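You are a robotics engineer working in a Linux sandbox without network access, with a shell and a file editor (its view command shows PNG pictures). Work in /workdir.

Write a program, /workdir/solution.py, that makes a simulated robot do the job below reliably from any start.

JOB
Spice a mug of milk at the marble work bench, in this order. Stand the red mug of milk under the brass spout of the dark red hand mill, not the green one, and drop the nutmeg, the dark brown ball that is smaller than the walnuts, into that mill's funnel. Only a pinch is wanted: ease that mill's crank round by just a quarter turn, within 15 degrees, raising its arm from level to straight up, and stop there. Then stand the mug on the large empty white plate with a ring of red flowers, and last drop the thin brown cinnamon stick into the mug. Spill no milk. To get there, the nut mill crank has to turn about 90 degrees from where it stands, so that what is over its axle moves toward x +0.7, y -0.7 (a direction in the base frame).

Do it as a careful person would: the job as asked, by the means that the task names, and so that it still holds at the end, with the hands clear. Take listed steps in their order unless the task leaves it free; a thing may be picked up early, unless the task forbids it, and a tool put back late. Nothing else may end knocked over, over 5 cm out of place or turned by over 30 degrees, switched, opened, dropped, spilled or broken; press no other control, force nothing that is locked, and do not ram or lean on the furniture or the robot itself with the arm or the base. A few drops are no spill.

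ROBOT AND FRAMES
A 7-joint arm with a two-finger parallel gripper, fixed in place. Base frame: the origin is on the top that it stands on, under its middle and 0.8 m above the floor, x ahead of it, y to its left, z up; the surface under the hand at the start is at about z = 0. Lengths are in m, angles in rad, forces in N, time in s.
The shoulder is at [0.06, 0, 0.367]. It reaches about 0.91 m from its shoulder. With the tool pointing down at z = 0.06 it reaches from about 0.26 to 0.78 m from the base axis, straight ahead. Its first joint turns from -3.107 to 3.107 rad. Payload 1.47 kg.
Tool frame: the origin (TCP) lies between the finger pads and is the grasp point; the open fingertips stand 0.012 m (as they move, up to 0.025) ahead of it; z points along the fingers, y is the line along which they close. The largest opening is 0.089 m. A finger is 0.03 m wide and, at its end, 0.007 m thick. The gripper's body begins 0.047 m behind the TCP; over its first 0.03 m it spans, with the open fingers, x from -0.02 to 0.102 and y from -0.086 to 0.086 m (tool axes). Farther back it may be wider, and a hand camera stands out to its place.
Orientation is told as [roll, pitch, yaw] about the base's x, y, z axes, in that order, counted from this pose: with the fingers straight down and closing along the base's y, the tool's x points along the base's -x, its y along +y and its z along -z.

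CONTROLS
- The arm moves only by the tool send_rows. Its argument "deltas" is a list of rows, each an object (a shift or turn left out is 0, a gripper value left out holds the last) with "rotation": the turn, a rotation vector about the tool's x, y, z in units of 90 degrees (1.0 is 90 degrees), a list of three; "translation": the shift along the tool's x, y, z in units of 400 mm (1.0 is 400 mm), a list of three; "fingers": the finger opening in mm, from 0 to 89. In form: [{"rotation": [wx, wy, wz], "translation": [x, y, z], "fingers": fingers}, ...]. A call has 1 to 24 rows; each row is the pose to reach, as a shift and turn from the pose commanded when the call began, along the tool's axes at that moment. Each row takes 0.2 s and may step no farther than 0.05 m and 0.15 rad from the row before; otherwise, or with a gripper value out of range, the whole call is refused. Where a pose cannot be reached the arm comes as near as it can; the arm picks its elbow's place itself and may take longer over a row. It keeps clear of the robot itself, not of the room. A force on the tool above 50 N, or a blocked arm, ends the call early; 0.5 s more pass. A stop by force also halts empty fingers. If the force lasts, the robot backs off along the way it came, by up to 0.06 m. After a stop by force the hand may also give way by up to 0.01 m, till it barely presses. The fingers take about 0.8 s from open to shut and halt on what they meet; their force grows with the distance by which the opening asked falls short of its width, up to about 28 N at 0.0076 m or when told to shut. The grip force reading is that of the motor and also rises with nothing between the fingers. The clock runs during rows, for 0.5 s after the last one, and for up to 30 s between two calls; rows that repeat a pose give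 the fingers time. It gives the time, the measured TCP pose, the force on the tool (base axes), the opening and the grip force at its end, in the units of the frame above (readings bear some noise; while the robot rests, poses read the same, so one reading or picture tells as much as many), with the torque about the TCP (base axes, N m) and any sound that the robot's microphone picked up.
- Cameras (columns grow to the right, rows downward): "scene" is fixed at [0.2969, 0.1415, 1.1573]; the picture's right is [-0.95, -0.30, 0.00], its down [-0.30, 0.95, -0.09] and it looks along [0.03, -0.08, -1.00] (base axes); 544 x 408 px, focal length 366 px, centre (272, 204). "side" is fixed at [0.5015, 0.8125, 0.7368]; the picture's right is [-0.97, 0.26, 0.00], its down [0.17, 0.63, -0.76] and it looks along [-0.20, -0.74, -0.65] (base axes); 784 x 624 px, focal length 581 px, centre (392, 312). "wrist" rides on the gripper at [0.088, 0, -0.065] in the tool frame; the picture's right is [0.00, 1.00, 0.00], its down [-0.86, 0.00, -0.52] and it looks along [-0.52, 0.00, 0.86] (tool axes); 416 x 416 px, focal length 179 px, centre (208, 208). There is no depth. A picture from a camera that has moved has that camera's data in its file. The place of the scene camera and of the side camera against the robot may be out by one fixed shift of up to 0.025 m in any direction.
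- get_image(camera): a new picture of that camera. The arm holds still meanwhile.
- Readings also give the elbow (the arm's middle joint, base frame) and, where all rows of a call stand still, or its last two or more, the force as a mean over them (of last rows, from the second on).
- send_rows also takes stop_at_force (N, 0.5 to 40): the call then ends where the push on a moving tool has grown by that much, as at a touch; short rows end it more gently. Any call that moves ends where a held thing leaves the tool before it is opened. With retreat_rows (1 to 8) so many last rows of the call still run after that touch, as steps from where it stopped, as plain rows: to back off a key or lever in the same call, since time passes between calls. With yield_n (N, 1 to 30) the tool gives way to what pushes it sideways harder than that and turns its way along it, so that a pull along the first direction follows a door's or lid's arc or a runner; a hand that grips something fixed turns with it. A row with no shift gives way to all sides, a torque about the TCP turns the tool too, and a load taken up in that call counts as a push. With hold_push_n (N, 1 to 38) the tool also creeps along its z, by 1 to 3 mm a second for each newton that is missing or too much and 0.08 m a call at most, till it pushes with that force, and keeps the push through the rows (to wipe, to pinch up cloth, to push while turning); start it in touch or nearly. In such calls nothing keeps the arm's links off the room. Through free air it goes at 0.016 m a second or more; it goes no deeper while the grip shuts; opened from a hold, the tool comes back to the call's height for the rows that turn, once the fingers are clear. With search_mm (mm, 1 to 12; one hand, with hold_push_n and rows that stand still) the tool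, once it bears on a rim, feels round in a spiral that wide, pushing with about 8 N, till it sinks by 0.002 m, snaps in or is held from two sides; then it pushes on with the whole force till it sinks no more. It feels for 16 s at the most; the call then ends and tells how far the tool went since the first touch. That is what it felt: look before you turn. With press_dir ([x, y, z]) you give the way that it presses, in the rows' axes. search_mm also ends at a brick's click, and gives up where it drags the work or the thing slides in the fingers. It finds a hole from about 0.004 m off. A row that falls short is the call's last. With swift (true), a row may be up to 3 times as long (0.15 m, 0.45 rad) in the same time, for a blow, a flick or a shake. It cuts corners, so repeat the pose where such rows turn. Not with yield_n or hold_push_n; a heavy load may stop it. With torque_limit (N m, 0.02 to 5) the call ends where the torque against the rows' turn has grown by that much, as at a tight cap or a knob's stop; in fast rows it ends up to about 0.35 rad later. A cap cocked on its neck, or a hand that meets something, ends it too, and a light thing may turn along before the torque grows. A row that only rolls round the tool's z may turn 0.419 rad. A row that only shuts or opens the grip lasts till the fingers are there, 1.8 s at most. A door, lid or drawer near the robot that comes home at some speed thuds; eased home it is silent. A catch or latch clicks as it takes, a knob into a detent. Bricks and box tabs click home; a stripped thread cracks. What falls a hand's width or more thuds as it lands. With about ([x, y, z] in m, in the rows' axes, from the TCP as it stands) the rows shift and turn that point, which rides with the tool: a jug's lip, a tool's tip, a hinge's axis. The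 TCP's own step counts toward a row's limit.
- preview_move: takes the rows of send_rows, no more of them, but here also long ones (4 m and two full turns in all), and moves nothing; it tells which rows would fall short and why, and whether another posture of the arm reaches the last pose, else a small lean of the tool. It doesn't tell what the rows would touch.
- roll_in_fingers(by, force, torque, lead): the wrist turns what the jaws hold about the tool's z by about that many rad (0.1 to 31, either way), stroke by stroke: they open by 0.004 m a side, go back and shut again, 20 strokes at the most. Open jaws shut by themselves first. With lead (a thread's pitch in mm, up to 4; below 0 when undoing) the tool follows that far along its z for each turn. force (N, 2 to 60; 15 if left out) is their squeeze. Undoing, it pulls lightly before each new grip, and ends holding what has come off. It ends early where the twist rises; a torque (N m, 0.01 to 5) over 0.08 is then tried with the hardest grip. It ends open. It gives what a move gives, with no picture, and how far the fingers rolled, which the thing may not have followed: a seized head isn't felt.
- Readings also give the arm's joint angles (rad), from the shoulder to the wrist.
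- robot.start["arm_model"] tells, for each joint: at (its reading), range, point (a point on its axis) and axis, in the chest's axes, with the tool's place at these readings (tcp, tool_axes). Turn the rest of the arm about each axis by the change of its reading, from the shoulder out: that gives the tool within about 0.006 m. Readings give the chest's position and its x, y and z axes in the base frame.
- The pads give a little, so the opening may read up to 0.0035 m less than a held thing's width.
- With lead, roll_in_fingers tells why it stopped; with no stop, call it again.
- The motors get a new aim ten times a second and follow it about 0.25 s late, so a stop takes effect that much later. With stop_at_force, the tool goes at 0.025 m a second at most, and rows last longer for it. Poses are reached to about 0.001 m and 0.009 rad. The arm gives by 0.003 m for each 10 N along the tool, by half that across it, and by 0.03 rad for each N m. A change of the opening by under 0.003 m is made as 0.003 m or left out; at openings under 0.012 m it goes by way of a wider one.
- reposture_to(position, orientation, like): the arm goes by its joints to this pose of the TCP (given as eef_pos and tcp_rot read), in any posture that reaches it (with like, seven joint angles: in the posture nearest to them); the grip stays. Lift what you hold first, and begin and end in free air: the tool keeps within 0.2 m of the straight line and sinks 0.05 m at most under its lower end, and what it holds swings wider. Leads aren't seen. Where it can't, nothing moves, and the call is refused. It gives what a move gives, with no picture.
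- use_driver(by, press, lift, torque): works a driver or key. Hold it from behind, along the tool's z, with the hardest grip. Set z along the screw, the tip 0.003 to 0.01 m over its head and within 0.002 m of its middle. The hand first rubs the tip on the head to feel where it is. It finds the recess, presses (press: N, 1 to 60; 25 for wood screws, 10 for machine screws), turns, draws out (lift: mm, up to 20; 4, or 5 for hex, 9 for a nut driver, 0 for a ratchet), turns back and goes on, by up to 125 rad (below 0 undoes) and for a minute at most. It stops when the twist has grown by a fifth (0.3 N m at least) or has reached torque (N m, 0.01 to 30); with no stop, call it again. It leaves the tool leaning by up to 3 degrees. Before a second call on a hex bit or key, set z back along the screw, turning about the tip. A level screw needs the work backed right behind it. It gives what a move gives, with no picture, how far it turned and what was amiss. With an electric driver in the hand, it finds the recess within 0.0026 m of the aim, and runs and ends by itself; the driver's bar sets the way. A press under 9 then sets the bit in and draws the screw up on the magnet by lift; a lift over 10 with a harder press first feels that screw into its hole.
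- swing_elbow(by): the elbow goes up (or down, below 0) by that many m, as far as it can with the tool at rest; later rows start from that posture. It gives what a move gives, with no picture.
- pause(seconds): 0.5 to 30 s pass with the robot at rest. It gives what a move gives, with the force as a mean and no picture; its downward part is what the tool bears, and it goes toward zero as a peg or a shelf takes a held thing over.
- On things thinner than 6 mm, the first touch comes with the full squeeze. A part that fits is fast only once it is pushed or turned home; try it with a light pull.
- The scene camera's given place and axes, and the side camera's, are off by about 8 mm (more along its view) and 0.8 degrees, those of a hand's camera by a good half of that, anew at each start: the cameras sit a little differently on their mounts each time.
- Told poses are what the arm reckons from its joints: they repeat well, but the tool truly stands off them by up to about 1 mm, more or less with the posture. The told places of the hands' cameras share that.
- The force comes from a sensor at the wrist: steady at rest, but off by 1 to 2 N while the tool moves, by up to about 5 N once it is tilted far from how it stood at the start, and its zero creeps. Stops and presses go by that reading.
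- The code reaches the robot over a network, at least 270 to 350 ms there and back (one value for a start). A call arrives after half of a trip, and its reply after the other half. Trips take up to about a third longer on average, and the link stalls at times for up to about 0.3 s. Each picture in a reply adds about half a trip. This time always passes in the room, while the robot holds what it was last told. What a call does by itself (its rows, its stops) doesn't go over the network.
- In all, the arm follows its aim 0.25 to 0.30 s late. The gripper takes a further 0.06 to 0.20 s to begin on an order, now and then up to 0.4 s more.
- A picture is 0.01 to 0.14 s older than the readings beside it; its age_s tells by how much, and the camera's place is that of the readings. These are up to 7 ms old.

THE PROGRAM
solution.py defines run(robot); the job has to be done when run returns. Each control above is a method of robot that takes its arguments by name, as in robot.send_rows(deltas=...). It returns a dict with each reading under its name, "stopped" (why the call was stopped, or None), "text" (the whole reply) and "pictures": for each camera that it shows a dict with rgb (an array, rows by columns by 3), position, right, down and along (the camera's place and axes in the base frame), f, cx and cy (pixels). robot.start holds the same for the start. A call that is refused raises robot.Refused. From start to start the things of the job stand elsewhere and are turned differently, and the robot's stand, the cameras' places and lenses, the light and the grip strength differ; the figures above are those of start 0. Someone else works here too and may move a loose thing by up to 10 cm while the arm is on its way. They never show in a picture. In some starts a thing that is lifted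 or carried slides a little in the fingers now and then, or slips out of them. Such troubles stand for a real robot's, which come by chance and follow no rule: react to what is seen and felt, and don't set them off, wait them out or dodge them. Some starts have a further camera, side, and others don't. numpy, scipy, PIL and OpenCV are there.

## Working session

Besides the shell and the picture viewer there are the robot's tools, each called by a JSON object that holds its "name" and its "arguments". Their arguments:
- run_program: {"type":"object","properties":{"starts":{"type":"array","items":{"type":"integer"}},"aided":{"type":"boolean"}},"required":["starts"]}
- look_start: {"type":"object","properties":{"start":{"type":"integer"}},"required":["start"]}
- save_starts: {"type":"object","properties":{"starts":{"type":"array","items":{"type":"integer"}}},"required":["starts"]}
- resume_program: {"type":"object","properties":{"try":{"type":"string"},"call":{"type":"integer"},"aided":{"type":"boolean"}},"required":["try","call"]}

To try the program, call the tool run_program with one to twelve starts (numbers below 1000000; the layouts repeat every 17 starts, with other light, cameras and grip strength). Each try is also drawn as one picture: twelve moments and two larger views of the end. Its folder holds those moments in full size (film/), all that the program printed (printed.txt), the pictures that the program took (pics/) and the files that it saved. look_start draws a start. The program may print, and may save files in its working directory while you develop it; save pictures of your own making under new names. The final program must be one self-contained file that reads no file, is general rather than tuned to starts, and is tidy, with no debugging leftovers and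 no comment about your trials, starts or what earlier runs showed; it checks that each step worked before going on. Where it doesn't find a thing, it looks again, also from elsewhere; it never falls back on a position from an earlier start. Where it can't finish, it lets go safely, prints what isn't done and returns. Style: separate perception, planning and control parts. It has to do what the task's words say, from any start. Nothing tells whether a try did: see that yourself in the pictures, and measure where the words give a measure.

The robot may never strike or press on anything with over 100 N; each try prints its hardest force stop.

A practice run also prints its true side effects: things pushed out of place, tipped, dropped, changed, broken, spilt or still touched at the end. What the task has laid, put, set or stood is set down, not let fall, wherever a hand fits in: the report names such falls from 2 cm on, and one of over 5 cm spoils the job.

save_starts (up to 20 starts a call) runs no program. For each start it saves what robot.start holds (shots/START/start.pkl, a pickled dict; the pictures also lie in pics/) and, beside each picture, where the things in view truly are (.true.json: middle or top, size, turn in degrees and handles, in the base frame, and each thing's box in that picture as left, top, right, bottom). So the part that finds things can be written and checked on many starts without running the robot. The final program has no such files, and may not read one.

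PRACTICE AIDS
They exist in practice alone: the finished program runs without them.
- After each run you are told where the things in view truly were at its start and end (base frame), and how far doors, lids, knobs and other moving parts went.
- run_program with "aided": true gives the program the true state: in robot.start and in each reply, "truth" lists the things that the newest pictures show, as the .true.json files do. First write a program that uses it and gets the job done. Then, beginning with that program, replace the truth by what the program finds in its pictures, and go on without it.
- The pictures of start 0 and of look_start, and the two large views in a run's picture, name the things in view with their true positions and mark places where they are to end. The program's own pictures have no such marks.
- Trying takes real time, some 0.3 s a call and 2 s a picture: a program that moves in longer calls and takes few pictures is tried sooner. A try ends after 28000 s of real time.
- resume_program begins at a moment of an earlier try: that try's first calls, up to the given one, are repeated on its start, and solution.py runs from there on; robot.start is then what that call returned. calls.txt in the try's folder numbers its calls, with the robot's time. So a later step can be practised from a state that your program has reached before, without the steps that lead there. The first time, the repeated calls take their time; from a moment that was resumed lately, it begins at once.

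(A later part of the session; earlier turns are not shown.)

View /workdir/v/m.png

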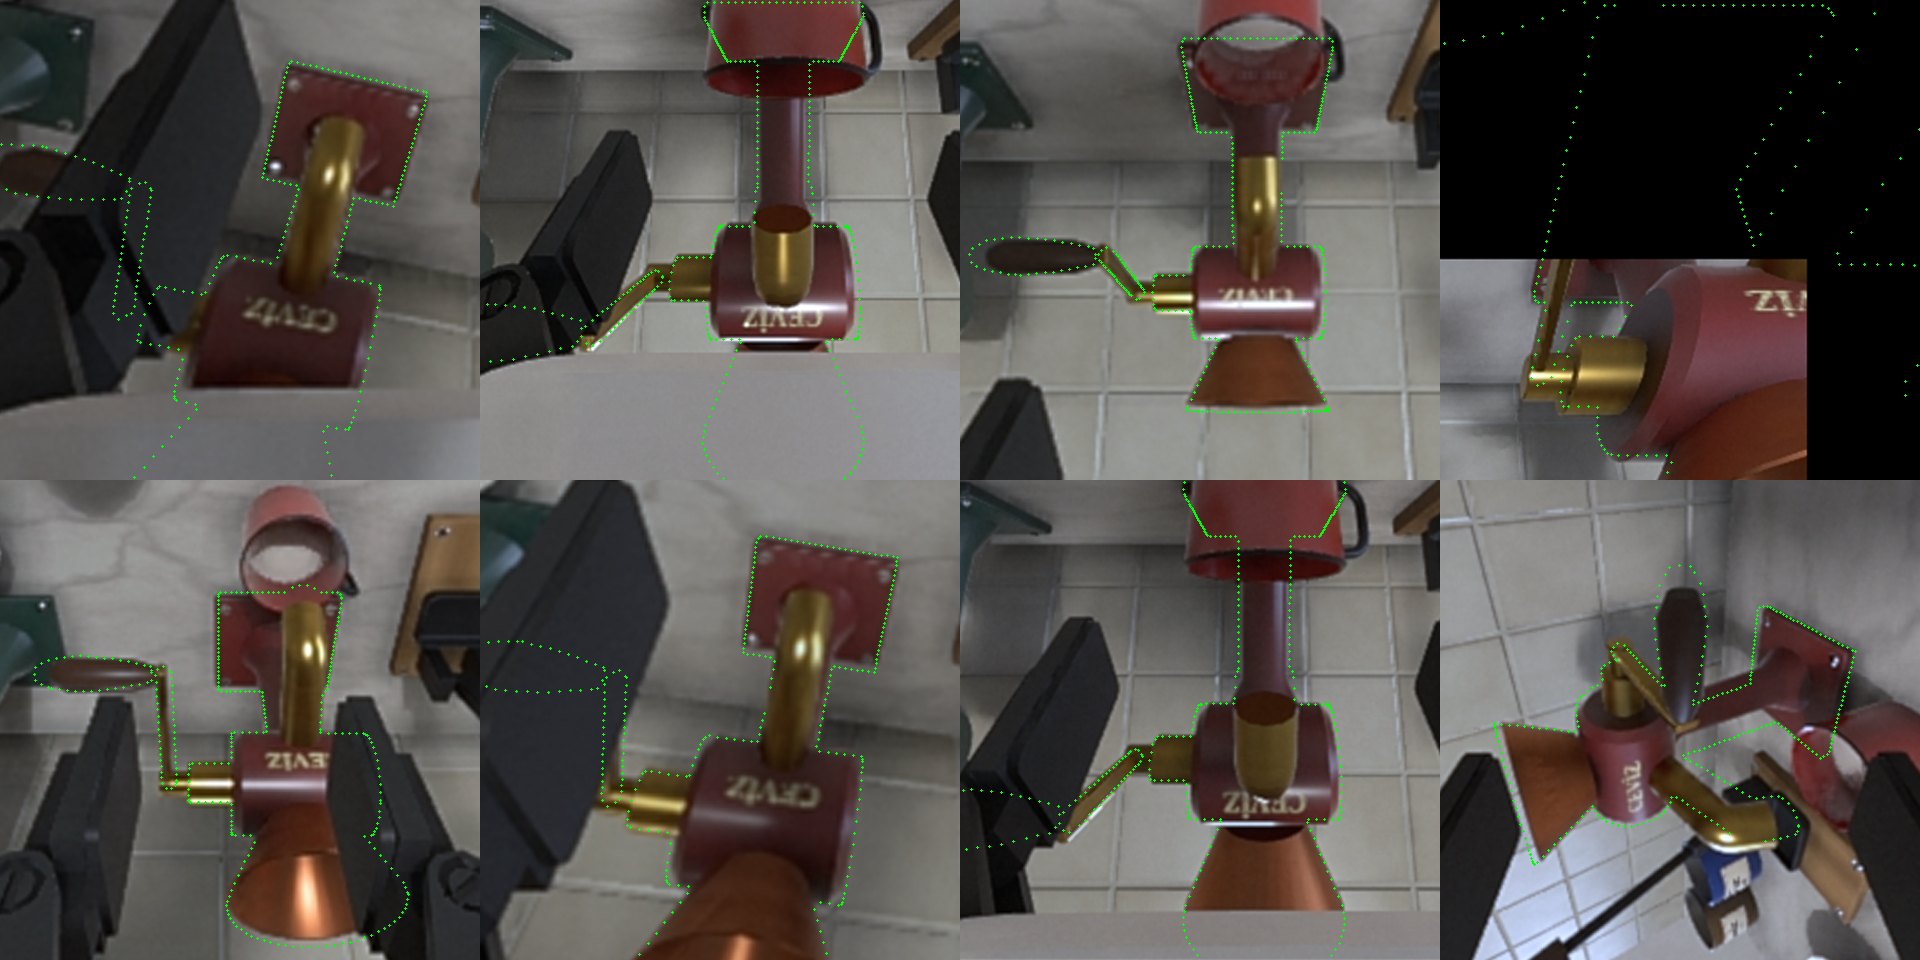

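```bash
cd /workdir; ls; wc -l src/*; cat src/00_head.py src/10_arm.py
```

```text
dev
pics
runs
shots
solution.py
src
start0
v
   15 src/00_head.py
  144 src/10_arm.py
  142 src/20_view.py
   99 src/22_relief.py
  287 src/24_find.py
  687 total
"""Spice a mug of milk: mug under the red mill, nutmeg in, a quarter turn, mug onto the plate, cinnamon in.

The parts, in order: the arm's geometry, perception, planning, control, and the job's steps.
Lengths are in metres and angles in radians, in the robot's base frame.
"""

import itertools
from collections import namedtuple

import cv2
import numpy as np
from scipy import ndimage, optimize, sparse
from scipy.sparse import csgraph
from scipy.spatial.distance import cdist
from scipy.spatial.transform import Rotation
# ---------------------------------------------------------------- the arm's geometry

DOWN = np.diag([-1.0, 1.0, -1.0])
UP = np.array([0.0, 0.0, 1.0])
OPEN = 0.0888


def turn(axis, angle):
    """Rotation matrices about a coordinate axis (0, 1, 2), for any array of angles."""
    angle = np.asarray(angle, float)
    i, j = (axis + 1) % 3, (axis + 2) % 3
    m = np.zeros(angle.shape + (3, 3))
    m[..., axis, axis] = 1
    m[..., i, i] = m[..., j, j] = np.cos(angle)
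    m[..., j, i] = np.sin(angle)
    m[..., i, j] = -m[..., j, i]
    return m


def heading(angle):
    angle = np.asarray(angle, float)
    return np.stack([np.cos(angle), np.sin(angle), 0 * angle], -1)


def wrap(angle):
    return (angle + np.pi) % (2 * np.pi) - np.pi


def tool_axes(yaw, lean=0.0, side=0.0):
    """Fingers down, leaning toward `yaw` (camera underneath for lean > 0) and then along their closing line."""
    return turn(2, yaw) @ turn(0, side) @ turn(1, -np.asarray(lean, float)) @ DOWN


def rotation_between(a, b):
    """Rotation vectors, in base axes, that take the axes a to the axes b."""
    m = b @ np.swapaxes(a, -1, -2)
    return Rotation.from_matrix(m.reshape(-1, 3, 3)).as_rotvec().reshape(m.shape[:-1])


def tip_reach(opening):
    """How far the fingertips stand ahead of the TCP; they swing forward as they close."""
    return -0.0305 + np.sqrt(0.0555 ** 2 - (0.0357 - (OPEN - opening) / 2) ** 2)


def beads(a, b, radius, count):
    return [[*p, radius] for p in np.linspace(a, b, count)]


def hand_spheres(opening):
    """Spheres (x, y, z, radius in the tool frame) round the body, camera and linkage, and round the fingers."""
    half, tip = opening / 2, tip_reach(opening)
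    body = beads([0, 0, -0.165], [0, 0, -0.135], 0.042, 2)
    body += beads([0, -0.018, -0.112], [0, 0.018, -0.112], 0.037, 2)
    body += beads([0, -0.026, -0.086], [0, 0.026, -0.086], 0.030, 3)
    body += beads([0, -0.035, -0.064], [0, 0.035, -0.064], 0.021, 4)
    body += beads([-0.042, 0, -0.128], [-0.042, 0, -0.102], 0.022, 2)
    body += beads([0.040, 0, -0.125], [0.078, 0, -0.092], 0.011, 4) + [[0.096, 0, -0.078, 0.024]]
    fingers = []
    for s in (-1, 1):
        knuckle = np.array([0, s * (half + 0.030), tip - 0.066])
        body += beads([0, s * 0.050, -0.080], knuckle, 0.013, 3)
        body += beads(knuckle, [0, s * (half + 0.011), tip - 0.048], 0.013, 3)[1:]
        for x in (-0.0105, 0, 0.0105):
            fingers += beads([x, s * (half + 0.004), tip - 0.004], [x, s * (half + 0.006), tip - 0.036], 0.005, 4)
    return np.array(body), np.array(fingers)


LINK_SPHERES = [np.array(s) for s in (
    beads([0, 0, -0.10], [0, -0.005, 0], 0.054, 3),
    beads([0, 0.080, 0], [0, 0.080, 0.11], 0.050, 3) + beads([0, 0.020, 0.13], [0, 0, 0.18], 0.050, 2),
    beads([0, 0, -0.08], [0.0525, 0.010, 0], 0.052, 3),
    beads([0, -0.070, 0], [-0.065, -0.065, 0.04], 0.048, 3) + beads([-0.0776, -0.02, 0.08], [-0.0776, 0, 0.16], 0.048, 3),
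    beads([0, 0, -0.155], [0, -0.035, -0.125], 0.040, 2) + beads([0, -0.070, -0.095], [0, -0.075, 0], 0.038, 4),
    beads([0, -0.010, 0], [-0.076, 0, 0.005], 0.046, 3) + [[-0.076, 0, -0.02, 0.044], [-0.076, 0, 0.045, 0.044]],
)]
JOINT_AXES = (2, 1, 2, 1, 2, 1, 2)


class Kinematics:
    """Forward and inverse kinematics for whole arrays of postures, built from the robot's own arm model."""

    def __init__(self, start):
        model = start["arm_model"]
        self.low, self.high = np.array(model["range"]).T
        points = np.array([*model["point"], model["tcp"]]) + start["chest position"]
        axes, before, self.offsets = np.eye(3), np.zeros(3), []
        for i, point in enumerate(points):
            self.offsets.append(axes.T @ (point - before))
            before = point
            if i < 7:
                axes = axes @ turn(JOINT_AXES[i], model["at"][i])
        self.mount = axes.T @ np.array(model["tool_axes"]).T
        self.mount = Rotation.from_matrix(self.mount).as_matrix()
        self.shoulder = points[0]

    def frames(self, q):
        """Origins and axes of the seven joints and, last, of the tool."""
        axes, origin, out = np.eye(3), np.zeros(q.shape[:-1] + (3,)), []
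        for i in range(7):
            origin = origin + axes @ self.offsets[i]
            axes = axes @ turn(JOINT_AXES[i], q[..., i])
            out.append((origin, axes))
        return out + [(origin + axes @ self.offsets[7], axes @ self.mount)]

    def pose(self, q):
        return self.frames(np.asarray(q, float))[-1]

    def solve(self, q, position, axes, rounds=6, drift=0.0):
        """Damped least squares from the postures q; the spare freedom raises the elbow and shuns the limits."""
        q = np.array(q, float)
        for n in range(rounds + 1):
            frames = self.frames(q)
            tcp, now = frames[-1]
            error = np.concatenate([position - tcp, 0.3 * rotation_between(now, axes)], -1)
            if n == rounds:
                return q, np.linalg.norm(error, axis=-1) < 5e-4
            spin = np.stack([frames[i][1][..., JOINT_AXES[i]] for i in range(7)], -2)
            origin = np.stack([frames[i][0] for i in range(7)], -2)
            rows = np.concatenate([np.cross(spin, tcp[..., None, :] - origin), 0.3 * spin], -1)
            wish = np.zeros_like(q)
            if drift and n < rounds - 3:
                wish[..., :3] = 4 * np.cross(spin[..., :3, :], frames[3][0][..., None, :] - self.shoulder)[..., 2]
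                wish += 6 * (np.maximum(self.low + 0.5 - q, 0) - np.maximum(q - self.high + 0.5, 0))
                wish = drift * np.clip(wish, -1, 1)
            error = error - np.einsum("...ji,...j->...i", rows, wish)
            damping = 1e-5 + 0.02 * np.sum(error ** 2, -1)[..., None, None]
            square = np.swapaxes(rows, -1, -2) @ rows + damping * np.eye(6)
            step = (rows @ np.linalg.solve(square, error[..., None]))[..., 0] + wish
            step /= np.maximum(1, np.abs(step).max(-1, keepdims=True) / 0.5)
            q = np.clip(q + step, self.low + 0.03, self.high - 0.03)

    def spheres(self, q, hand):
        """The arm's links and then the hand, each as an array of (x, y, z, radius) in the base frame."""
        frames = self.frames(np.asarray(q, float))
        return [placed(s, *f) for s, f in zip(LINK_SPHERES + [hand], frames[:6] + frames[7:])]


def placed(spheres, origin, axes):
    centres = spheres[:, :3] @ np.swapaxes(axes, -1, -2) + origin[..., None, :]
    return np.concatenate([centres, np.broadcast_to(spheres[:, 3:], centres.shape[:-1] + (1,))], -1)


STAND_LOW, STAND_HIGH = np.array([-0.141, -0.137, 0.066]), np.array([0.141, 0.226, 0.101])
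POLE, POLE_RADIUS = np.array([-0.093, 0.176, 0.0]), 0.034
```

```bash
cd /workdir; cat src/20_view.py src/22_relief.py
```

```text
# ---------------------------------------------------------------- perception: pictures

def ramp(x, low, high):
    return np.clip((x - low) / (high - low), 0, 1)


class View:
    """One picture with its camera's place; what the robot itself hides is marked as unseen."""

    def __init__(self, picture, robot_spheres, in_hand):
        self.in_hand = in_hand
        self.told = np.array(picture["position"], float), Rotation.from_matrix(
            np.column_stack([picture["right"], picture["down"], picture["along"]])).as_matrix()
        self.position, self.axes = self.told
        self.f, self.centre = picture["f"], np.array([picture["cx"], picture["cy"]]) - 0.5
        self.raw = np.ascontiguousarray(picture["rgb"][..., :3])
        self.seen = self._past_robot(robot_spheres)
        self.rgb = self._balanced()
        r, g, b = np.moveaxis(np.log(self.rgb + 0.1), -1, 0)
        self.rosy, self.golden = r - g, g - b
        self.ink, self.dark = -np.minimum(g, b), -np.maximum(r, g)

    def colour(self, name):
        """How much each pixel looks like a material, from 0 to 1."""
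        rosy, golden = self.rosy, self.golden
        return {"red": lambda: ramp(rosy, 0.12, 0.35) * ramp(rosy - 2 * golden, 0.0, 0.2),
                "copper": lambda: ramp(rosy, 0.3, 0.5) * ramp(golden, 0.1, 0.25),
                "brass": lambda: ramp(golden, 0.15, 0.35) * ramp(golden - rosy, -0.05, 0.1),
                "wood": lambda: ramp(rosy + golden, 0.08, 0.25) * ramp(self.dark, 0.2, 0.5)}[name]()

    def corrected(self, error):
        position, axes = self.told
        return position + axes @ error[:3], axes @ Rotation.from_rotvec(error[3:]).as_matrix()

    def rays(self, pixels, axes=None):
        flat = np.concatenate([(pixels - self.centre) / self.f, np.ones(pixels.shape[:-1] + (1,))], -1)
        return flat / np.linalg.norm(flat, axis=-1, keepdims=True) @ (self.axes if axes is None else axes).T

    def project(self, points):
        local = (points - self.position) @ self.axes
        return np.where(local[..., 2:] > 0.01, self.centre + self.f * local[..., :2] / np.maximum(local[..., 2:], 0.01), -1e3)

    def at_pixels(self, image, pixels):
        grid = pixels.reshape(-1, pixels.shape[-2], 2).astype(np.float32)
        return cv2.remap(image, grid, None, cv2.INTER_LINEAR).reshape(pixels.shape[:-1] + image.shape[2:])

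    def sample(self, points, image=None):
        """The picture's values at points in space, and whether each is in sight."""
        pixels = self.project(points)
        return self.at_pixels(self.rgb if image is None else image, pixels), self.at_pixels(self.seen, pixels) > 0.99

    def pixel_size(self, point):
        return np.linalg.norm(point - self.position) / self.f

    def _past_robot(self, spheres):
        height, width = self.raw.shape[:2]
        rays = self.rays(np.dstack(np.meshgrid(np.arange(0, width, 4) + 1.5, np.arange(0, height, 4) + 1.5)))
        offset, radius = spheres[:, :3] - self.position, spheres[:, 3] + (0.005 if self.in_hand else 0.015)
        apart = np.linalg.norm(offset, axis=1)
        tangent = np.where(apart > radius + 0.012, np.sqrt(np.maximum(apart ** 2 - radius ** 2, 0)), np.inf)
        hidden = (rays @ offset.T > tangent).any(-1)
        ends = np.stack([(c - self.position) / (rays + 1e-9) for c in (STAND_LOW - 0.006, STAND_HIGH + 0.006)])
        hidden |= ends.max(0).min(-1) > np.maximum(ends.min(0).max(-1), 0)
        return cv2.resize((~hidden).astype(np.float32), (width, height), interpolation=cv2.INTER_NEAREST)

    def _balanced(self):
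        """The picture scaled so that the pale, almost colourless marble reads about (1, 1, 1)."""
        rgb = self.raw.astype(np.float32) + 4
        some = rgb[::3, ::3][self.seen[::3, ::3] > 0]
        if len(some) < 100:
            return rgb / 150
        some = some[some.min(1) >= np.percentile(some.min(1), 40)]
        tint = np.log(some[:, [0, 2]] / some[:, [1]])
        mode = np.median(tint, 0)
        for reach in (0.1, 0.06, 0.04, 0.03):
            near = np.linalg.norm(tint - mode, axis=1)
            near = near <= max(reach, np.percentile(near, 10))
            mode = np.median(tint[near], 0)
        return rgb / np.median(some[near], 0)


def match_features(views):
    """Pairs of pixels that show the same spot in two views: (first, second, pixels in each)."""
    sift, found, pairs = cv2.SIFT_create(1500, contrastThreshold=0.008, enable_precise_upscale=True), [], []
    for view in views:
        grey = np.clip(160 * view.rgb.mean(2), 0, 255).astype(np.uint8)
        keys, codes = sift.detectAndCompute(grey, cv2.erode(view.seen, np.ones((7, 7))).astype(np.uint8))
        found.append((np.array([k.pt for k in keys]), codes))
    for i, j in itertools.combinations(range(len(views)), 2):
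        (first, first_codes), (second, second_codes) = found[i], found[j]
        if min(len(first), len(second)) < 10:
            continue
        spots = [on_table(v.position, v.rays(p)) for v, p in ((views[i], first), (views[j], second))]
        near = (cdist(*spots) < 0.06).astype(np.uint8)
        best = [m[0] for m in cv2.BFMatcher().knnMatch(first_codes, second_codes, 2, near)
                if len(m) == 2 and m[0].distance < min(0.7 * m[1].distance, 260)]
        if best:
            pairs.append((i, j, first[[m.queryIdx for m in best]], second[[m.trainIdx for m in best]]))
    return pairs


def on_table(origin, rays, height=0.0):
    return origin + rays * (height - origin[2]) / np.minimum(rays[..., 2:], -0.05)


def calibrate(views):
    """How the hand camera sits off its told place (shift and turn in its own axes), from spots seen twice.

    Two rays to one spot have to meet, and for spots in the marble they have to meet at z = 0.
    """
    pairs = match_features(views)
    if sum(len(p[2]) for p in pairs) < 60:
        return None

    def gaps(error):
        poses, out = [v.corrected(error) for v in views], []
        for i, j, first, second in pairs:
            (a, a_axes), (b, b_axes) = poses[i], poses[j]
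            gap = on_table(a, views[i].rays(first, a_axes)) - on_table(b, views[j].rays(second, b_axes))
            middle = on_table(a, views[i].rays(first, a_axes))
            parallax = (a - middle) / a[2] - (b - middle) / b[2]
            parallax /= np.linalg.norm(parallax, axis=1, keepdims=True) + 1e-9
            blur = np.hypot(*[np.sum((c - middle) ** 2, 1) / c[2] for c in (a, b)]) / views[i].f
            out.append(np.column_stack([np.cross(parallax, gap)[:, 2], np.sum(parallax * gap, 1)]) / blur[:, None])
        return np.vstack(out)

    def misfit(error, weights):
        return np.concatenate([(gaps(error) * weights).ravel(), 0.3 * error / [0.005, 0.005, 0.007, 0.008, 0.008, 0.008]])

    error = np.zeros(6)
    for scale in (4, 2, 1, 0.6, 0.4, 0.3, 0.3, 0.3):
        off = gaps(error) / scale
        weights = 1 / (1 + np.column_stack([off[:, 0] ** 2, np.sum(off ** 2, 1)]))
        error = optimize.least_squares(misfit, error, args=(weights,), x_scale=0.005, max_nfev=2).x
    return error if np.sum(np.abs(gaps(error)).max(1) < 0.5) >= 40 else None


def make_view(picture, kinematics, q, opening, in_hand):
    body, fingers = hand_spheres(opening)
    hand = np.vstack([body[body[:, 0] < 0.03] if in_hand else body, fingers])
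    posts = beads([0.06, 0, 0.12], [0.06, 0, 0.26], 0.06, 4) + beads(POLE + 0.1 * UP, POLE + UP, POLE_RADIUS, 30)
    return View(picture, np.vstack(kinematics.spheres(q, hand) + [posts]), in_hand)
# ---------------------------------------------------------------- perception: how high the clutter stands

UNSEEN_HEIGHT = 0.1


class Frame:
    """A level frame on the bench. The mill's has x out along the spout and y along the axle toward the crank."""

    def __init__(self, origin, yaw):
        self.origin, self.yaw, self.axes = np.array([origin[0], origin[1], 0.0]), float(yaw), turn(2, yaw)

    def to_base(self, points):
        return self.origin + np.asarray(points, float) @ self.axes.T

    def to_local(self, points):
        return (np.asarray(points, float) - self.origin) @ self.axes


class Grid:
    """Square cells over a rectangle of a level frame."""

    def __init__(self, frame, low, high, cell):
        self.frame, self.low, self.cell = frame, np.array(low, float), cell
        x, y = np.meshgrid(*[np.arange(a, b, cell) for a, b in zip(low, high)], indexing="ij")
        self.local = np.dstack([x, y, 0 * x])
        self.points = frame.to_base(self.local)
        self.shape = x.shape

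    def index(self, points):
        return (self.frame.to_local(points)[..., :2] - self.low) / self.cell

    def point(self, index):
        return self.frame.to_base([*(self.low + self.cell * np.asarray(index)), 0.0])

    def near(self, point, radius):
        return np.linalg.norm(self.points[..., :2] - point[:2], axis=-1) < radius


def bench_grid(mill, cell):
    return Grid(mill, (-0.06, -0.62), (0.78, 0.62), cell)


def box_distance(points, low, high):
    out = np.maximum(low - points, points - high)
    return np.sqrt(np.einsum("...i,...i", *[np.maximum(out, 0)] * 2)) + np.minimum(out.max(-1), 0)


def blurred(image, sigma):
    return cv2.GaussianBlur(image, (0, 0), sigma)


def disc(radius):
    return cv2.getStructuringElement(cv2.MORPH_ELLIPSE, (2 * round(radius) + 1,) * 2)


def steep_enough(view, points, slope):
    return np.linalg.norm(points[..., :2] - view.position[:2], axis=-1) < slope * (view.position[2] - points[..., 2])


def measure_relief(views, grid):
    """The height of each cell: the level at which the views' local patterns agree, where they clearly do."""
    levels = np.arange(0, 0.17, 0.005)
    features = []
    for view in views:
        log = np.log(view.rgb + 0.15)
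        features.append(np.dstack([log.mean(2), log[..., 0] - log[..., 1], log[..., 2] - log[..., 1]]))
    agreement, counts = [], []
    for level in levels:
        total, squares, count = 0, 0, 0
        for view, image in zip(views, features):
            values, seen = view.sample(grid.points + level * UP, image)
            seen = cv2.erode((seen & steep_enough(view, grid.points, 1.35)).astype(np.float32), disc(3))
            values = values - blurred(values, 2.0)
            values *= (seen / np.sqrt(blurred(np.einsum("ijk,ijk->ij", values, values), 1.8) + 0.015 ** 2))[..., None]
            total, squares, count = total + values, squares + np.einsum("ijk,ijk->ij", values, values), count + seen
        shared = np.einsum("ijk,ijk->ij", total, total) - squares
        agreement.append(blurred(shared / (count * (count - 1) + 2.5), 1.6))
        counts.append(count)
    agreement = np.array(agreement)
    best, height = agreement.max(0), levels[agreement.argmax(0)]
    raised = (best > 0.3) & (best > agreement[0] + 0.08) & (height > 0.004)
    raised &= box_distance(grid.points + 0.08 * UP, STAND_LOW, STAND_HIGH) > 0.008
    labels, number = ndimage.label(raised)
    girth = grid.cell * np.sqrt(np.bincount(labels.ravel()))
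    tall = ndimage.mean(height, labels, np.arange(number + 1))
    raised &= (girth > np.maximum(0.009, 0.3 * tall))[labels]
    height = fill_hollows(ndimage.median_filter(np.where(raised, height, 0), 3), levels)
    hidden = (np.max(counts[:8], 0) < 3) & (box_distance(grid.points + 0.08 * UP, STAND_LOW, STAND_HIGH) > 0.07)
    hidden = cv2.morphologyEx(hidden.astype(np.uint8), cv2.MORPH_OPEN, disc(6))
    return np.maximum(height + 0.005 * (height > 0), UNSEEN_HEIGHT * hidden)


def fill_hollows(height, levels):
    """Only the rims of tins, cups and bowls show well, so what a rim encloses counts as solid."""
    filled = height.copy()
    for level in levels[1:]:
        closed = ndimage.binary_fill_holes(cv2.dilate((height >= level - 1e-4).astype(np.uint8), disc(3)))
        filled = np.maximum(filled, level * cv2.erode(closed.astype(np.uint8), disc(3)))
    return filled
```

```bash
cd /workdir; cat src/24_find.py
```

```text
# ---------------------------------------------------------------- perception: the things of the job

Thing = namedtuple("Thing", "position yaw")

MUG_RADIUS, MUG_HEIGHT, HANDLE_REACH = 0.040, 0.075, 0.071
PLATE_RADIUS, PLATE_FLOOR, PLATE_HEIGHT = 0.095, 0.009, 0.022
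SPOUT, FUNNEL_RIM, FUNNEL_FLOOR = np.array([0.105, 0.0, 0.0]), 0.275, 0.23
AXLE_HEIGHT, CRANK_RADIUS, KNOB_SIDE = 0.19, 0.085, 0.132
Small = namedtuple("Small", "name length width")
NUTMEG, CINNAMON = Small("nutmeg", 0.024, 0.018), Small("cinnamon stick", 0.070, 0.011)


def hoop(centre, radius, axis=2, count=24):
    return np.asarray(centre, float) + radius * np.roll(heading(np.arange(count) * 2 * np.pi / count), axis + 1, -1)


def ball(centre, radius):
    return np.vstack([hoop(centre, radius, axis, 12) for axis in range(3)])


def knob_centre(angle):
    """The middle of the crank's wooden knob in the mill's frame; angle 0 is level, toward the spout."""
    return np.stack([CRANK_RADIUS * np.cos(angle), KNOB_SIDE + 0 * angle, AXLE_HEIGHT + CRANK_RADIUS * np.sin(angle)], -1)


def crank_parts(angle):
    knob = knob_centre(angle)
    arm = np.vstack([ball([0, 0.089, AXLE_HEIGHT], 0.005), ball([knob[0], 0.089, knob[2]], 0.005)])
    return [("brass", arm), ("wood", np.vstack([hoop(knob + [0, y, 0], r, 1, 12) for y, r in (
        (-0.035, 0.005), (-0.012, 0.0095), (0.01, 0.0115), (0.027, 0.009), (0.035, 0.005))]))]


def mill_parts():
    """The red mill without its crank, as convex parts: (material, corner points in the mill's frame)."""
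    return [
        ("red", np.array(list(itertools.product((-0.075, 0.039), (-0.057, 0.057), (0.0, 0.011))))),
        ("red", np.vstack([hoop([0, 0, 0.02], 0.021), hoop([0, 0, 0.17], 0.018)])),
        ("red", np.vstack([hoop([0, y, AXLE_HEIGHT], 0.034, 1) for y in (-0.046, 0.046)])),
        ("copper", np.vstack([hoop([0, 0, 0.222], 0.026), hoop([0, 0, FUNNEL_RIM], 0.05)])),
        ("brass", np.vstack([ball([0.03, 0, 0.172], 0.014), ball([0.098, 0, 0.146], 0.014)])),
        ("brass", np.vstack([ball([0.098, 0, 0.146], 0.014), hoop([0.105, 0, 0.124], 0.013)])),
        ("brass", np.vstack([hoop([0, y, AXLE_HEIGHT], 0.013, 1) for y in (0.046, 0.075)])),
    ]


def mug_body(position):
    return position + np.vstack([hoop([0, 0, 0.001], 0.034, 2, 36), hoop([0, 0, 0.071], 0.0385, 2, 36)])


def hull_of(view, points):
    """Indices of the points on the outline, anticlockwise, and all the points' pixels."""
    pixels = view.project(points).astype(np.float32)
    return cv2.convexHull(pixels, returnPoints=False)[:, 0], pixels


def covered(pixels, outline, margin):
    side = np.roll(outline, -1, 0) - outline
    side = side / (np.linalg.norm(side, axis=1, keepdims=True) + 1e-6)
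    offset = pixels[..., None, :] - outline
    return (side[:, 0] * offset[..., 1] - side[:, 1] * offset[..., 0] > -margin).all(-1)


def outline_of(view, solids, spacing=0.005):
    """Points in space along the joint outline of convex solids, and the outward normal in the picture at each."""
    hulls, points, normals = [hull_of(view, s) for s in solids], [np.zeros((0, 3))], [np.zeros((0, 2))]
    for k, (solid, (order, pixels)) in enumerate(zip(solids, hulls)):
        if pixels.min() <= -1e3:
            continue
        corners = solid[np.append(order, order[0])]
        way = np.append(0, np.cumsum(np.linalg.norm(np.diff(corners, axis=0), axis=1)))
        line = np.column_stack([np.interp(np.arange(0, way[-1], spacing), way, c) for c in corners.T])
        drawn = view.project(line)
        along = np.roll(drawn, -1, 0) - np.roll(drawn, 1, 0)
        free = np.ones(len(line), bool)
        for j, (other_order, other) in enumerate(hulls):
            if j != k:
                free &= ~covered(drawn, other[other_order], 0.2)
        points.append(line[free])
        normals.append((along[:, ::-1] * [1, -1] / (np.linalg.norm(along, axis=1, keepdims=True) + 1e-9))[free])
    return np.vstack(points), np.vstack(normals)


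def edge_support(view, points, normals, reach):
    """How much darker the picture is just inside an outline than just outside (0 to 1), and what is in sight."""
    pixels = view.project(points)
    inside, outside = [view.at_pixels(view.ink, pixels + s * reach * normals) for s in (-1, 1)]
    seen = view.at_pixels(view.seen, pixels) > 0.99
    return np.tanh((inside - outside) / 0.6) * seen, seen


def fit_outline(views, frame, solids, stages):
    """Shift and turn a frame until the solids' outline lies on the pictures' edges. Also gives the share that does."""
    for shift, swing in stages:
        steps = np.linspace(-1, 1, 9)
        trials = np.array(list(itertools.product(shift * steps, shift * steps, swing * steps if swing else [0.0])))
        score, hits, total = 0, 0, 0
        for view in views:
            points, normals = outline_of(view, [frame.to_base(s) for s in solids])
            if len(points):
                moved = (points - frame.origin) @ np.swapaxes(turn(2, trials[:, 2]), 1, 2) + frame.origin
                reach = max(0.8, 0.25 * shift / view.pixel_size(frame.origin))
                support, seen = edge_support(view, moved + trials[:, None] * [1, 1, 0], normals, reach)
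                score, hits, total = score + support.sum(1), hits + (support > 0.15).sum(1), total + seen.sum(1)
        if np.min(total) < 20:
            return frame, 0.0
        best = np.argmax(score)
        frame = Frame(frame.origin[:2] + trials[best, :2], frame.yaw + trials[best, 2])
    return frame, hits[best] / total[best]


def mosaic(views, grid, height, image_of, slope=1.6):
    """The mean of the views' maps, laid flat at a height, and how many views see each cell."""
    total, count = np.zeros(grid.shape, np.float32), np.zeros(grid.shape, np.float32)
    for view in views:
        values, seen = view.sample(grid.points + height * UP, image_of(view))
        seen &= steep_enough(view, grid.points + height * UP, slope)
        total, count = total + values * seen, count + seen
    return total / np.maximum(count, 1), count


def ring_mean(values, count, cell, inner, outer, sector=None):
    """The mean of a map over a ring (or over one quarter of it) round every cell, and the share that was seen."""
    x, y = cell * np.mgrid[(slice(-int(outer / cell) - 1, int(outer / cell) + 2),) * 2]
    kernel = np.clip(np.minimum(np.hypot(x, y) - inner, outer - np.hypot(x, y)) / cell + 0.5, 0, 1)
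    if sector is not None:
        kernel = kernel * (np.abs(wrap(np.arctan2(y, x) - sector * np.pi / 2)) <= np.pi / 4)
    seen = (count > 0).astype(np.float32)
    total, share = [cv2.filter2D(m, -1, kernel / kernel.sum(), borderType=cv2.BORDER_CONSTANT) for m in (values * seen, seen)]
    return total / np.maximum(share, 0.3), share


def peaks(score, grid, floor, apart, most):
    score, found = score.copy(), []
    while len(found) < most and score.max() > floor:
        found.append(grid.point(np.unravel_index(score.argmax(), score.shape)))
        score[grid.near(found[-1], apart)] = floor
    return found


def around(point, reach, cell):
    return Grid(Frame(point, 0.0), (-reach, -reach), (reach, reach), cell)


def mill_likeness(view, colours, frame, slack):
    """How well the mill's colours match a picture, allowing for a camera that is `slack` off; None if unseen."""
    parts = [(name, frame.to_base(points)) for name, points in mill_parts() + crank_parts(0.0)]
    parts.sort(key=lambda part: -np.linalg.norm(part[1].mean(0) - view.position))
    corners = view.project(np.vstack([p for _, p in parts]))
    if corners.min() <= -1e3:
        return None
    scale, names = min(1.0, view.pixel_size(frame.origin) / 0.004), list(colours)
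    pad = int(slack / view.pixel_size(frame.origin + AXLE_HEIGHT * UP) * scale) + 1
    low = corners.min(0)
    size = np.minimum(np.ceil((corners.max(0) - low) * scale).astype(int) + 1, 400)
    labels = np.zeros(size[::-1], np.uint8)
    for name, points in parts:
        order, pixels = hull_of(view, points)
        cv2.fillConvexPoly(labels, np.int32((pixels[order] - low) * scale * 8), names.index(name) + 1, shift=3)
    window = np.array([[scale, 0, pad - scale * low[0]], [0, scale, pad - scale * low[1]]])
    crop = lambda image: cv2.warpAffine(image, window, tuple(int(n) for n in size + 2 * pad))
    seen, match, weight = crop(view.seen), 0, 0
    for k, name in enumerate(names):
        mask = (labels == k + 1).astype(np.float32) / max(12, np.sum(labels == k + 1))
        mask *= 0.5 if name == "wood" else 1.0
        match = match + cv2.matchTemplate(crop(colours[name]) * seen, mask, cv2.TM_CCORR)
        weight = weight + cv2.matchTemplate(seen, mask, cv2.TM_CCORR)
    best = np.unravel_index(np.argmax(match - 0.3 * weight), match.shape)
    return match[best], weight[best]


def spot_mill(views):
    """The red mill's rough frame, from pictures whose cameras may be a few centimetres off."""
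    colours = [{name: v.colour(name) for name in ("red", "copper", "brass", "wood")} for v in views]
    grid, votes = around(np.zeros(3), 1.0, 0.01), []
    for view, maps in zip(views, colours):
        funnel, body = [mosaic([view], grid, z, lambda _: blurred(maps[name], 1.5), 4)[0] for name, z in (("copper", 0.25), ("red", 0.12))]
        votes.append(blurred(funnel, 2) * (0.3 + np.minimum(blurred(body, 5), 0.2) * 3.5))

    def likeness(frame, slack):
        found = [mill_likeness(v, c, frame, 0.01 if v.in_hand else slack) for v, c in zip(views, colours)]
        match, weight = np.sum([f for f in found if f] + [(0, 1.0)], 0)
        return match / weight

    spots = peaks(np.sum(votes, 0) * ~grid.near(np.zeros(3), 0.25), grid, 0.15, 0.04, 10)
    frames = [Frame(p, yaw) for p in spots for yaw in np.arange(16) * np.pi / 8]
    frames = sorted(frames, key=lambda f: -likeness(f, 0.04))[:3]
    for step, slack in ((0.02, 0.035), (0.01, 0.03), (0.01, 0.025), (0.005, 0.02)):
        moves = np.vstack([np.zeros(3), np.eye(3), -np.eye(3)]) * [step, step, 9 * step]
        frames = [max((Frame(f.origin[:2] + m[:2], f.yaw + m[2]) for m in moves), key=lambda g: likeness(g, slack)) for f in frames]
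    best = max(frames, key=lambda f: likeness(f, 0.02), default=None)
    return best if best and likeness(best, 0.025) > 0.3 else None


def fit_mill(views, frame):
    solids = [points for _, points in mill_parts() + crank_parts(0.0)]
    views = [v for v in views if np.linalg.norm(v.position - frame.origin) < 0.75]
    frame, share = fit_outline(views, frame, solids, ((0.03, 0.2), (0.012, 0.08), (0.005, 0.03), (0.002, 0.012)))
    return frame if share > 0.5 else None


def crank_angle(views, mill):
    """The angle at which the crank's arm and knob show best, or None."""
    angles, scores = np.radians(np.arange(-60, 150, 2)), []
    for angle in angles:
        solids, total, count = [mill.to_base(p) for _, p in crank_parts(angle)], 0, 0
        for view in views:
            points, normals = outline_of(view, solids, 0.004)
            if len(points):
                support, seen = edge_support(view, points, normals, 1.0)
                total, count = total + support.sum(), count + seen.sum()
        scores.append(total / (count + 20))
    return angles[np.argmax(scores)] if max(scores) > 0.2 else None


def fit_mug(views, position):
    """The mug's foot, by the outline of its body and rim, from a guess that is good to a centimetre."""
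    solids = [mug_body(np.zeros(3)), np.vstack([hoop([0, 0, z], MUG_RADIUS, 2, 36) for z in (0.0722, 0.0738)])]
    solids = [s + position[2] * UP for s in solids]
    frame, share = fit_outline(views, Frame(position, 0.0), solids, ((0.012, 0), (0.004, 0), (0.0012, 0)))
    found = frame.origin + position[2] * UP
    wall = [v.sample(found + hoop([0, 0, 0.062], 0.034), v.colour("red")) for v in views]
    red = sum(r[s].sum() for r, s in wall) / max(1, sum(s.sum() for _, s in wall))
    return found if share > 0.6 and red > 0.3 else None


def mug_handle(views, position):
    """The direction of the black handle: a dark streak that stands out from the rim."""
    angles, score = np.radians(np.arange(0, 360, 2)), 0
    out, across = heading(angles)[:, None], heading(angles + np.pi / 2)[:, None]
    curve = np.array([[0.047, 0.062], [0.054, 0.062], [0.061, 0.058], [0.066, 0.050], [0.066, 0.038], [0.060, 0.026]])
    points = position + out * curve[:, :1] + curve[:, 1:] * UP
    for view in views:
        order, pixels = hull_of(view, mug_body(position))
        (middle, seen), (left, _), (right, _) = [view.sample(points + s * 0.009 * across, view.dark) for s in (0, 1, -1)]
        seen &= ~covered(view.project(points), pixels[order], 0.002 / view.pixel_size(position))
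        score = score + np.sum(seen * np.clip(middle - np.maximum(left, right), 0, 0.8), 1)
    return angles[np.argmax(score)] if np.max(score) > 0.8 else None


def find_mug(views, grid, floor=0.0):
    red, count = mosaic(views, grid, floor + 0.066, lambda v: v.colour("red"))
    rim = np.sort([ring_mean(red, count, grid.cell, 0.030, 0.039, k)[0] for k in range(4)], 0)[:3].mean(0)
    milk, beyond = ring_mean(red, count, grid.cell, 0, 0.015)[0], ring_mean(red, count, grid.cell, 0.05, 0.06)[0]
    for guess in peaks(rim - beyond - 0.4 * milk, grid, 0.1, 0.03, 3):
        close = [v for v in views if steep_enough(v, guess, 1.6)]
        position = fit_mug(close, guess + floor * UP)
        if position is not None:
            return Thing(position, mug_handle(close, position))
    return None


def find_plate(views, grid):
    """The plate by its ring of red flowers round a white well."""
    red, count = mosaic(views, grid, 0.017, lambda v: ramp(v.rosy - np.maximum(v.golden, 0), 0.03, 0.3))
    pale = mosaic(views, grid, 0.012, lambda v: ramp(v.ink, 0.8, 0.3))[0]
    ring = lambda *radii, values=red: ring_mean(values, count, grid.cell, *radii)
    flowers = np.sort([ring(0.068, 0.081, k)[0] for k in range(4)], 0)
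    score = np.minimum(flowers[:3].mean(0), 2 * flowers[1]) - ring(0.05, 0.063)[0] - ring(0.095, 0.103)[0]
    score *= (ring(0.0, 0.06, values=pale)[0] > 0.5) & (ring(0.068, 0.081)[1] > 0.5)
    found = peaks(blurred(score, 0.8), grid, 0.08, 0.1, 1)
    return Thing(found[0], 0.0) if found else None


def find_small(views, grid, kind, floor=0.0):
    """All brown things of the kind's size and shape that lie alone, the likeliest first."""
    level, found = floor + kind.width / 2, []
    warm, count = mosaic(views, grid, level, lambda v: np.clip(v.rosy + v.golden, 0, 1))
    golden, ink = [mosaic(views, grid, level, image)[0] for image in (lambda v: v.golden, lambda v: v.ink)]
    labels, _ = ndimage.label((warm > 0.13) & (ink > 0.25))
    pad = int(0.012 / grid.cell)
    for label, box in enumerate(ndimage.find_objects(labels), 1):
        box = tuple(slice(max(0, s.start - pad), s.stop + pad) for s in box)
        blob = labels[box] == label
        peak = np.percentile(warm[box][blob], 85)
        blob &= warm[box] > 0.45 * peak
        if not 0.3 < blob.sum() * grid.cell ** 2 / (kind.length * kind.width) < 1.6:
            continue
        cells = grid.points[box][blob]
        spread, axes = np.linalg.eigh(np.cov(cells[:, :2].T))
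        width, length = 4 * np.sqrt(np.maximum(spread, 1e-9))
        halo = ndimage.binary_dilation(blob, disc(pad / 2)) & ~ndimage.binary_dilation(blob, disc(pad / 4))
        misfit = abs(np.log(length / kind.length)) + 0.6 * abs(np.log(width / kind.width))
        brassy = golden[box][blob].mean() > 0.62 * warm[box][blob].mean()
        alone = np.median(warm[box][halo]) < 0.35 * peak and np.mean(count[box][halo] > 0) > 0.9
        if misfit < 0.65 and peak > 0.18 and alone and not brassy:
            found.append((misfit - peak, Thing(cells.mean(0) + level * UP, np.arctan2(axes[1, 1], axes[0, 1]))))
    return [thing for _, thing in sorted(found, key=lambda f: f[0])]
```

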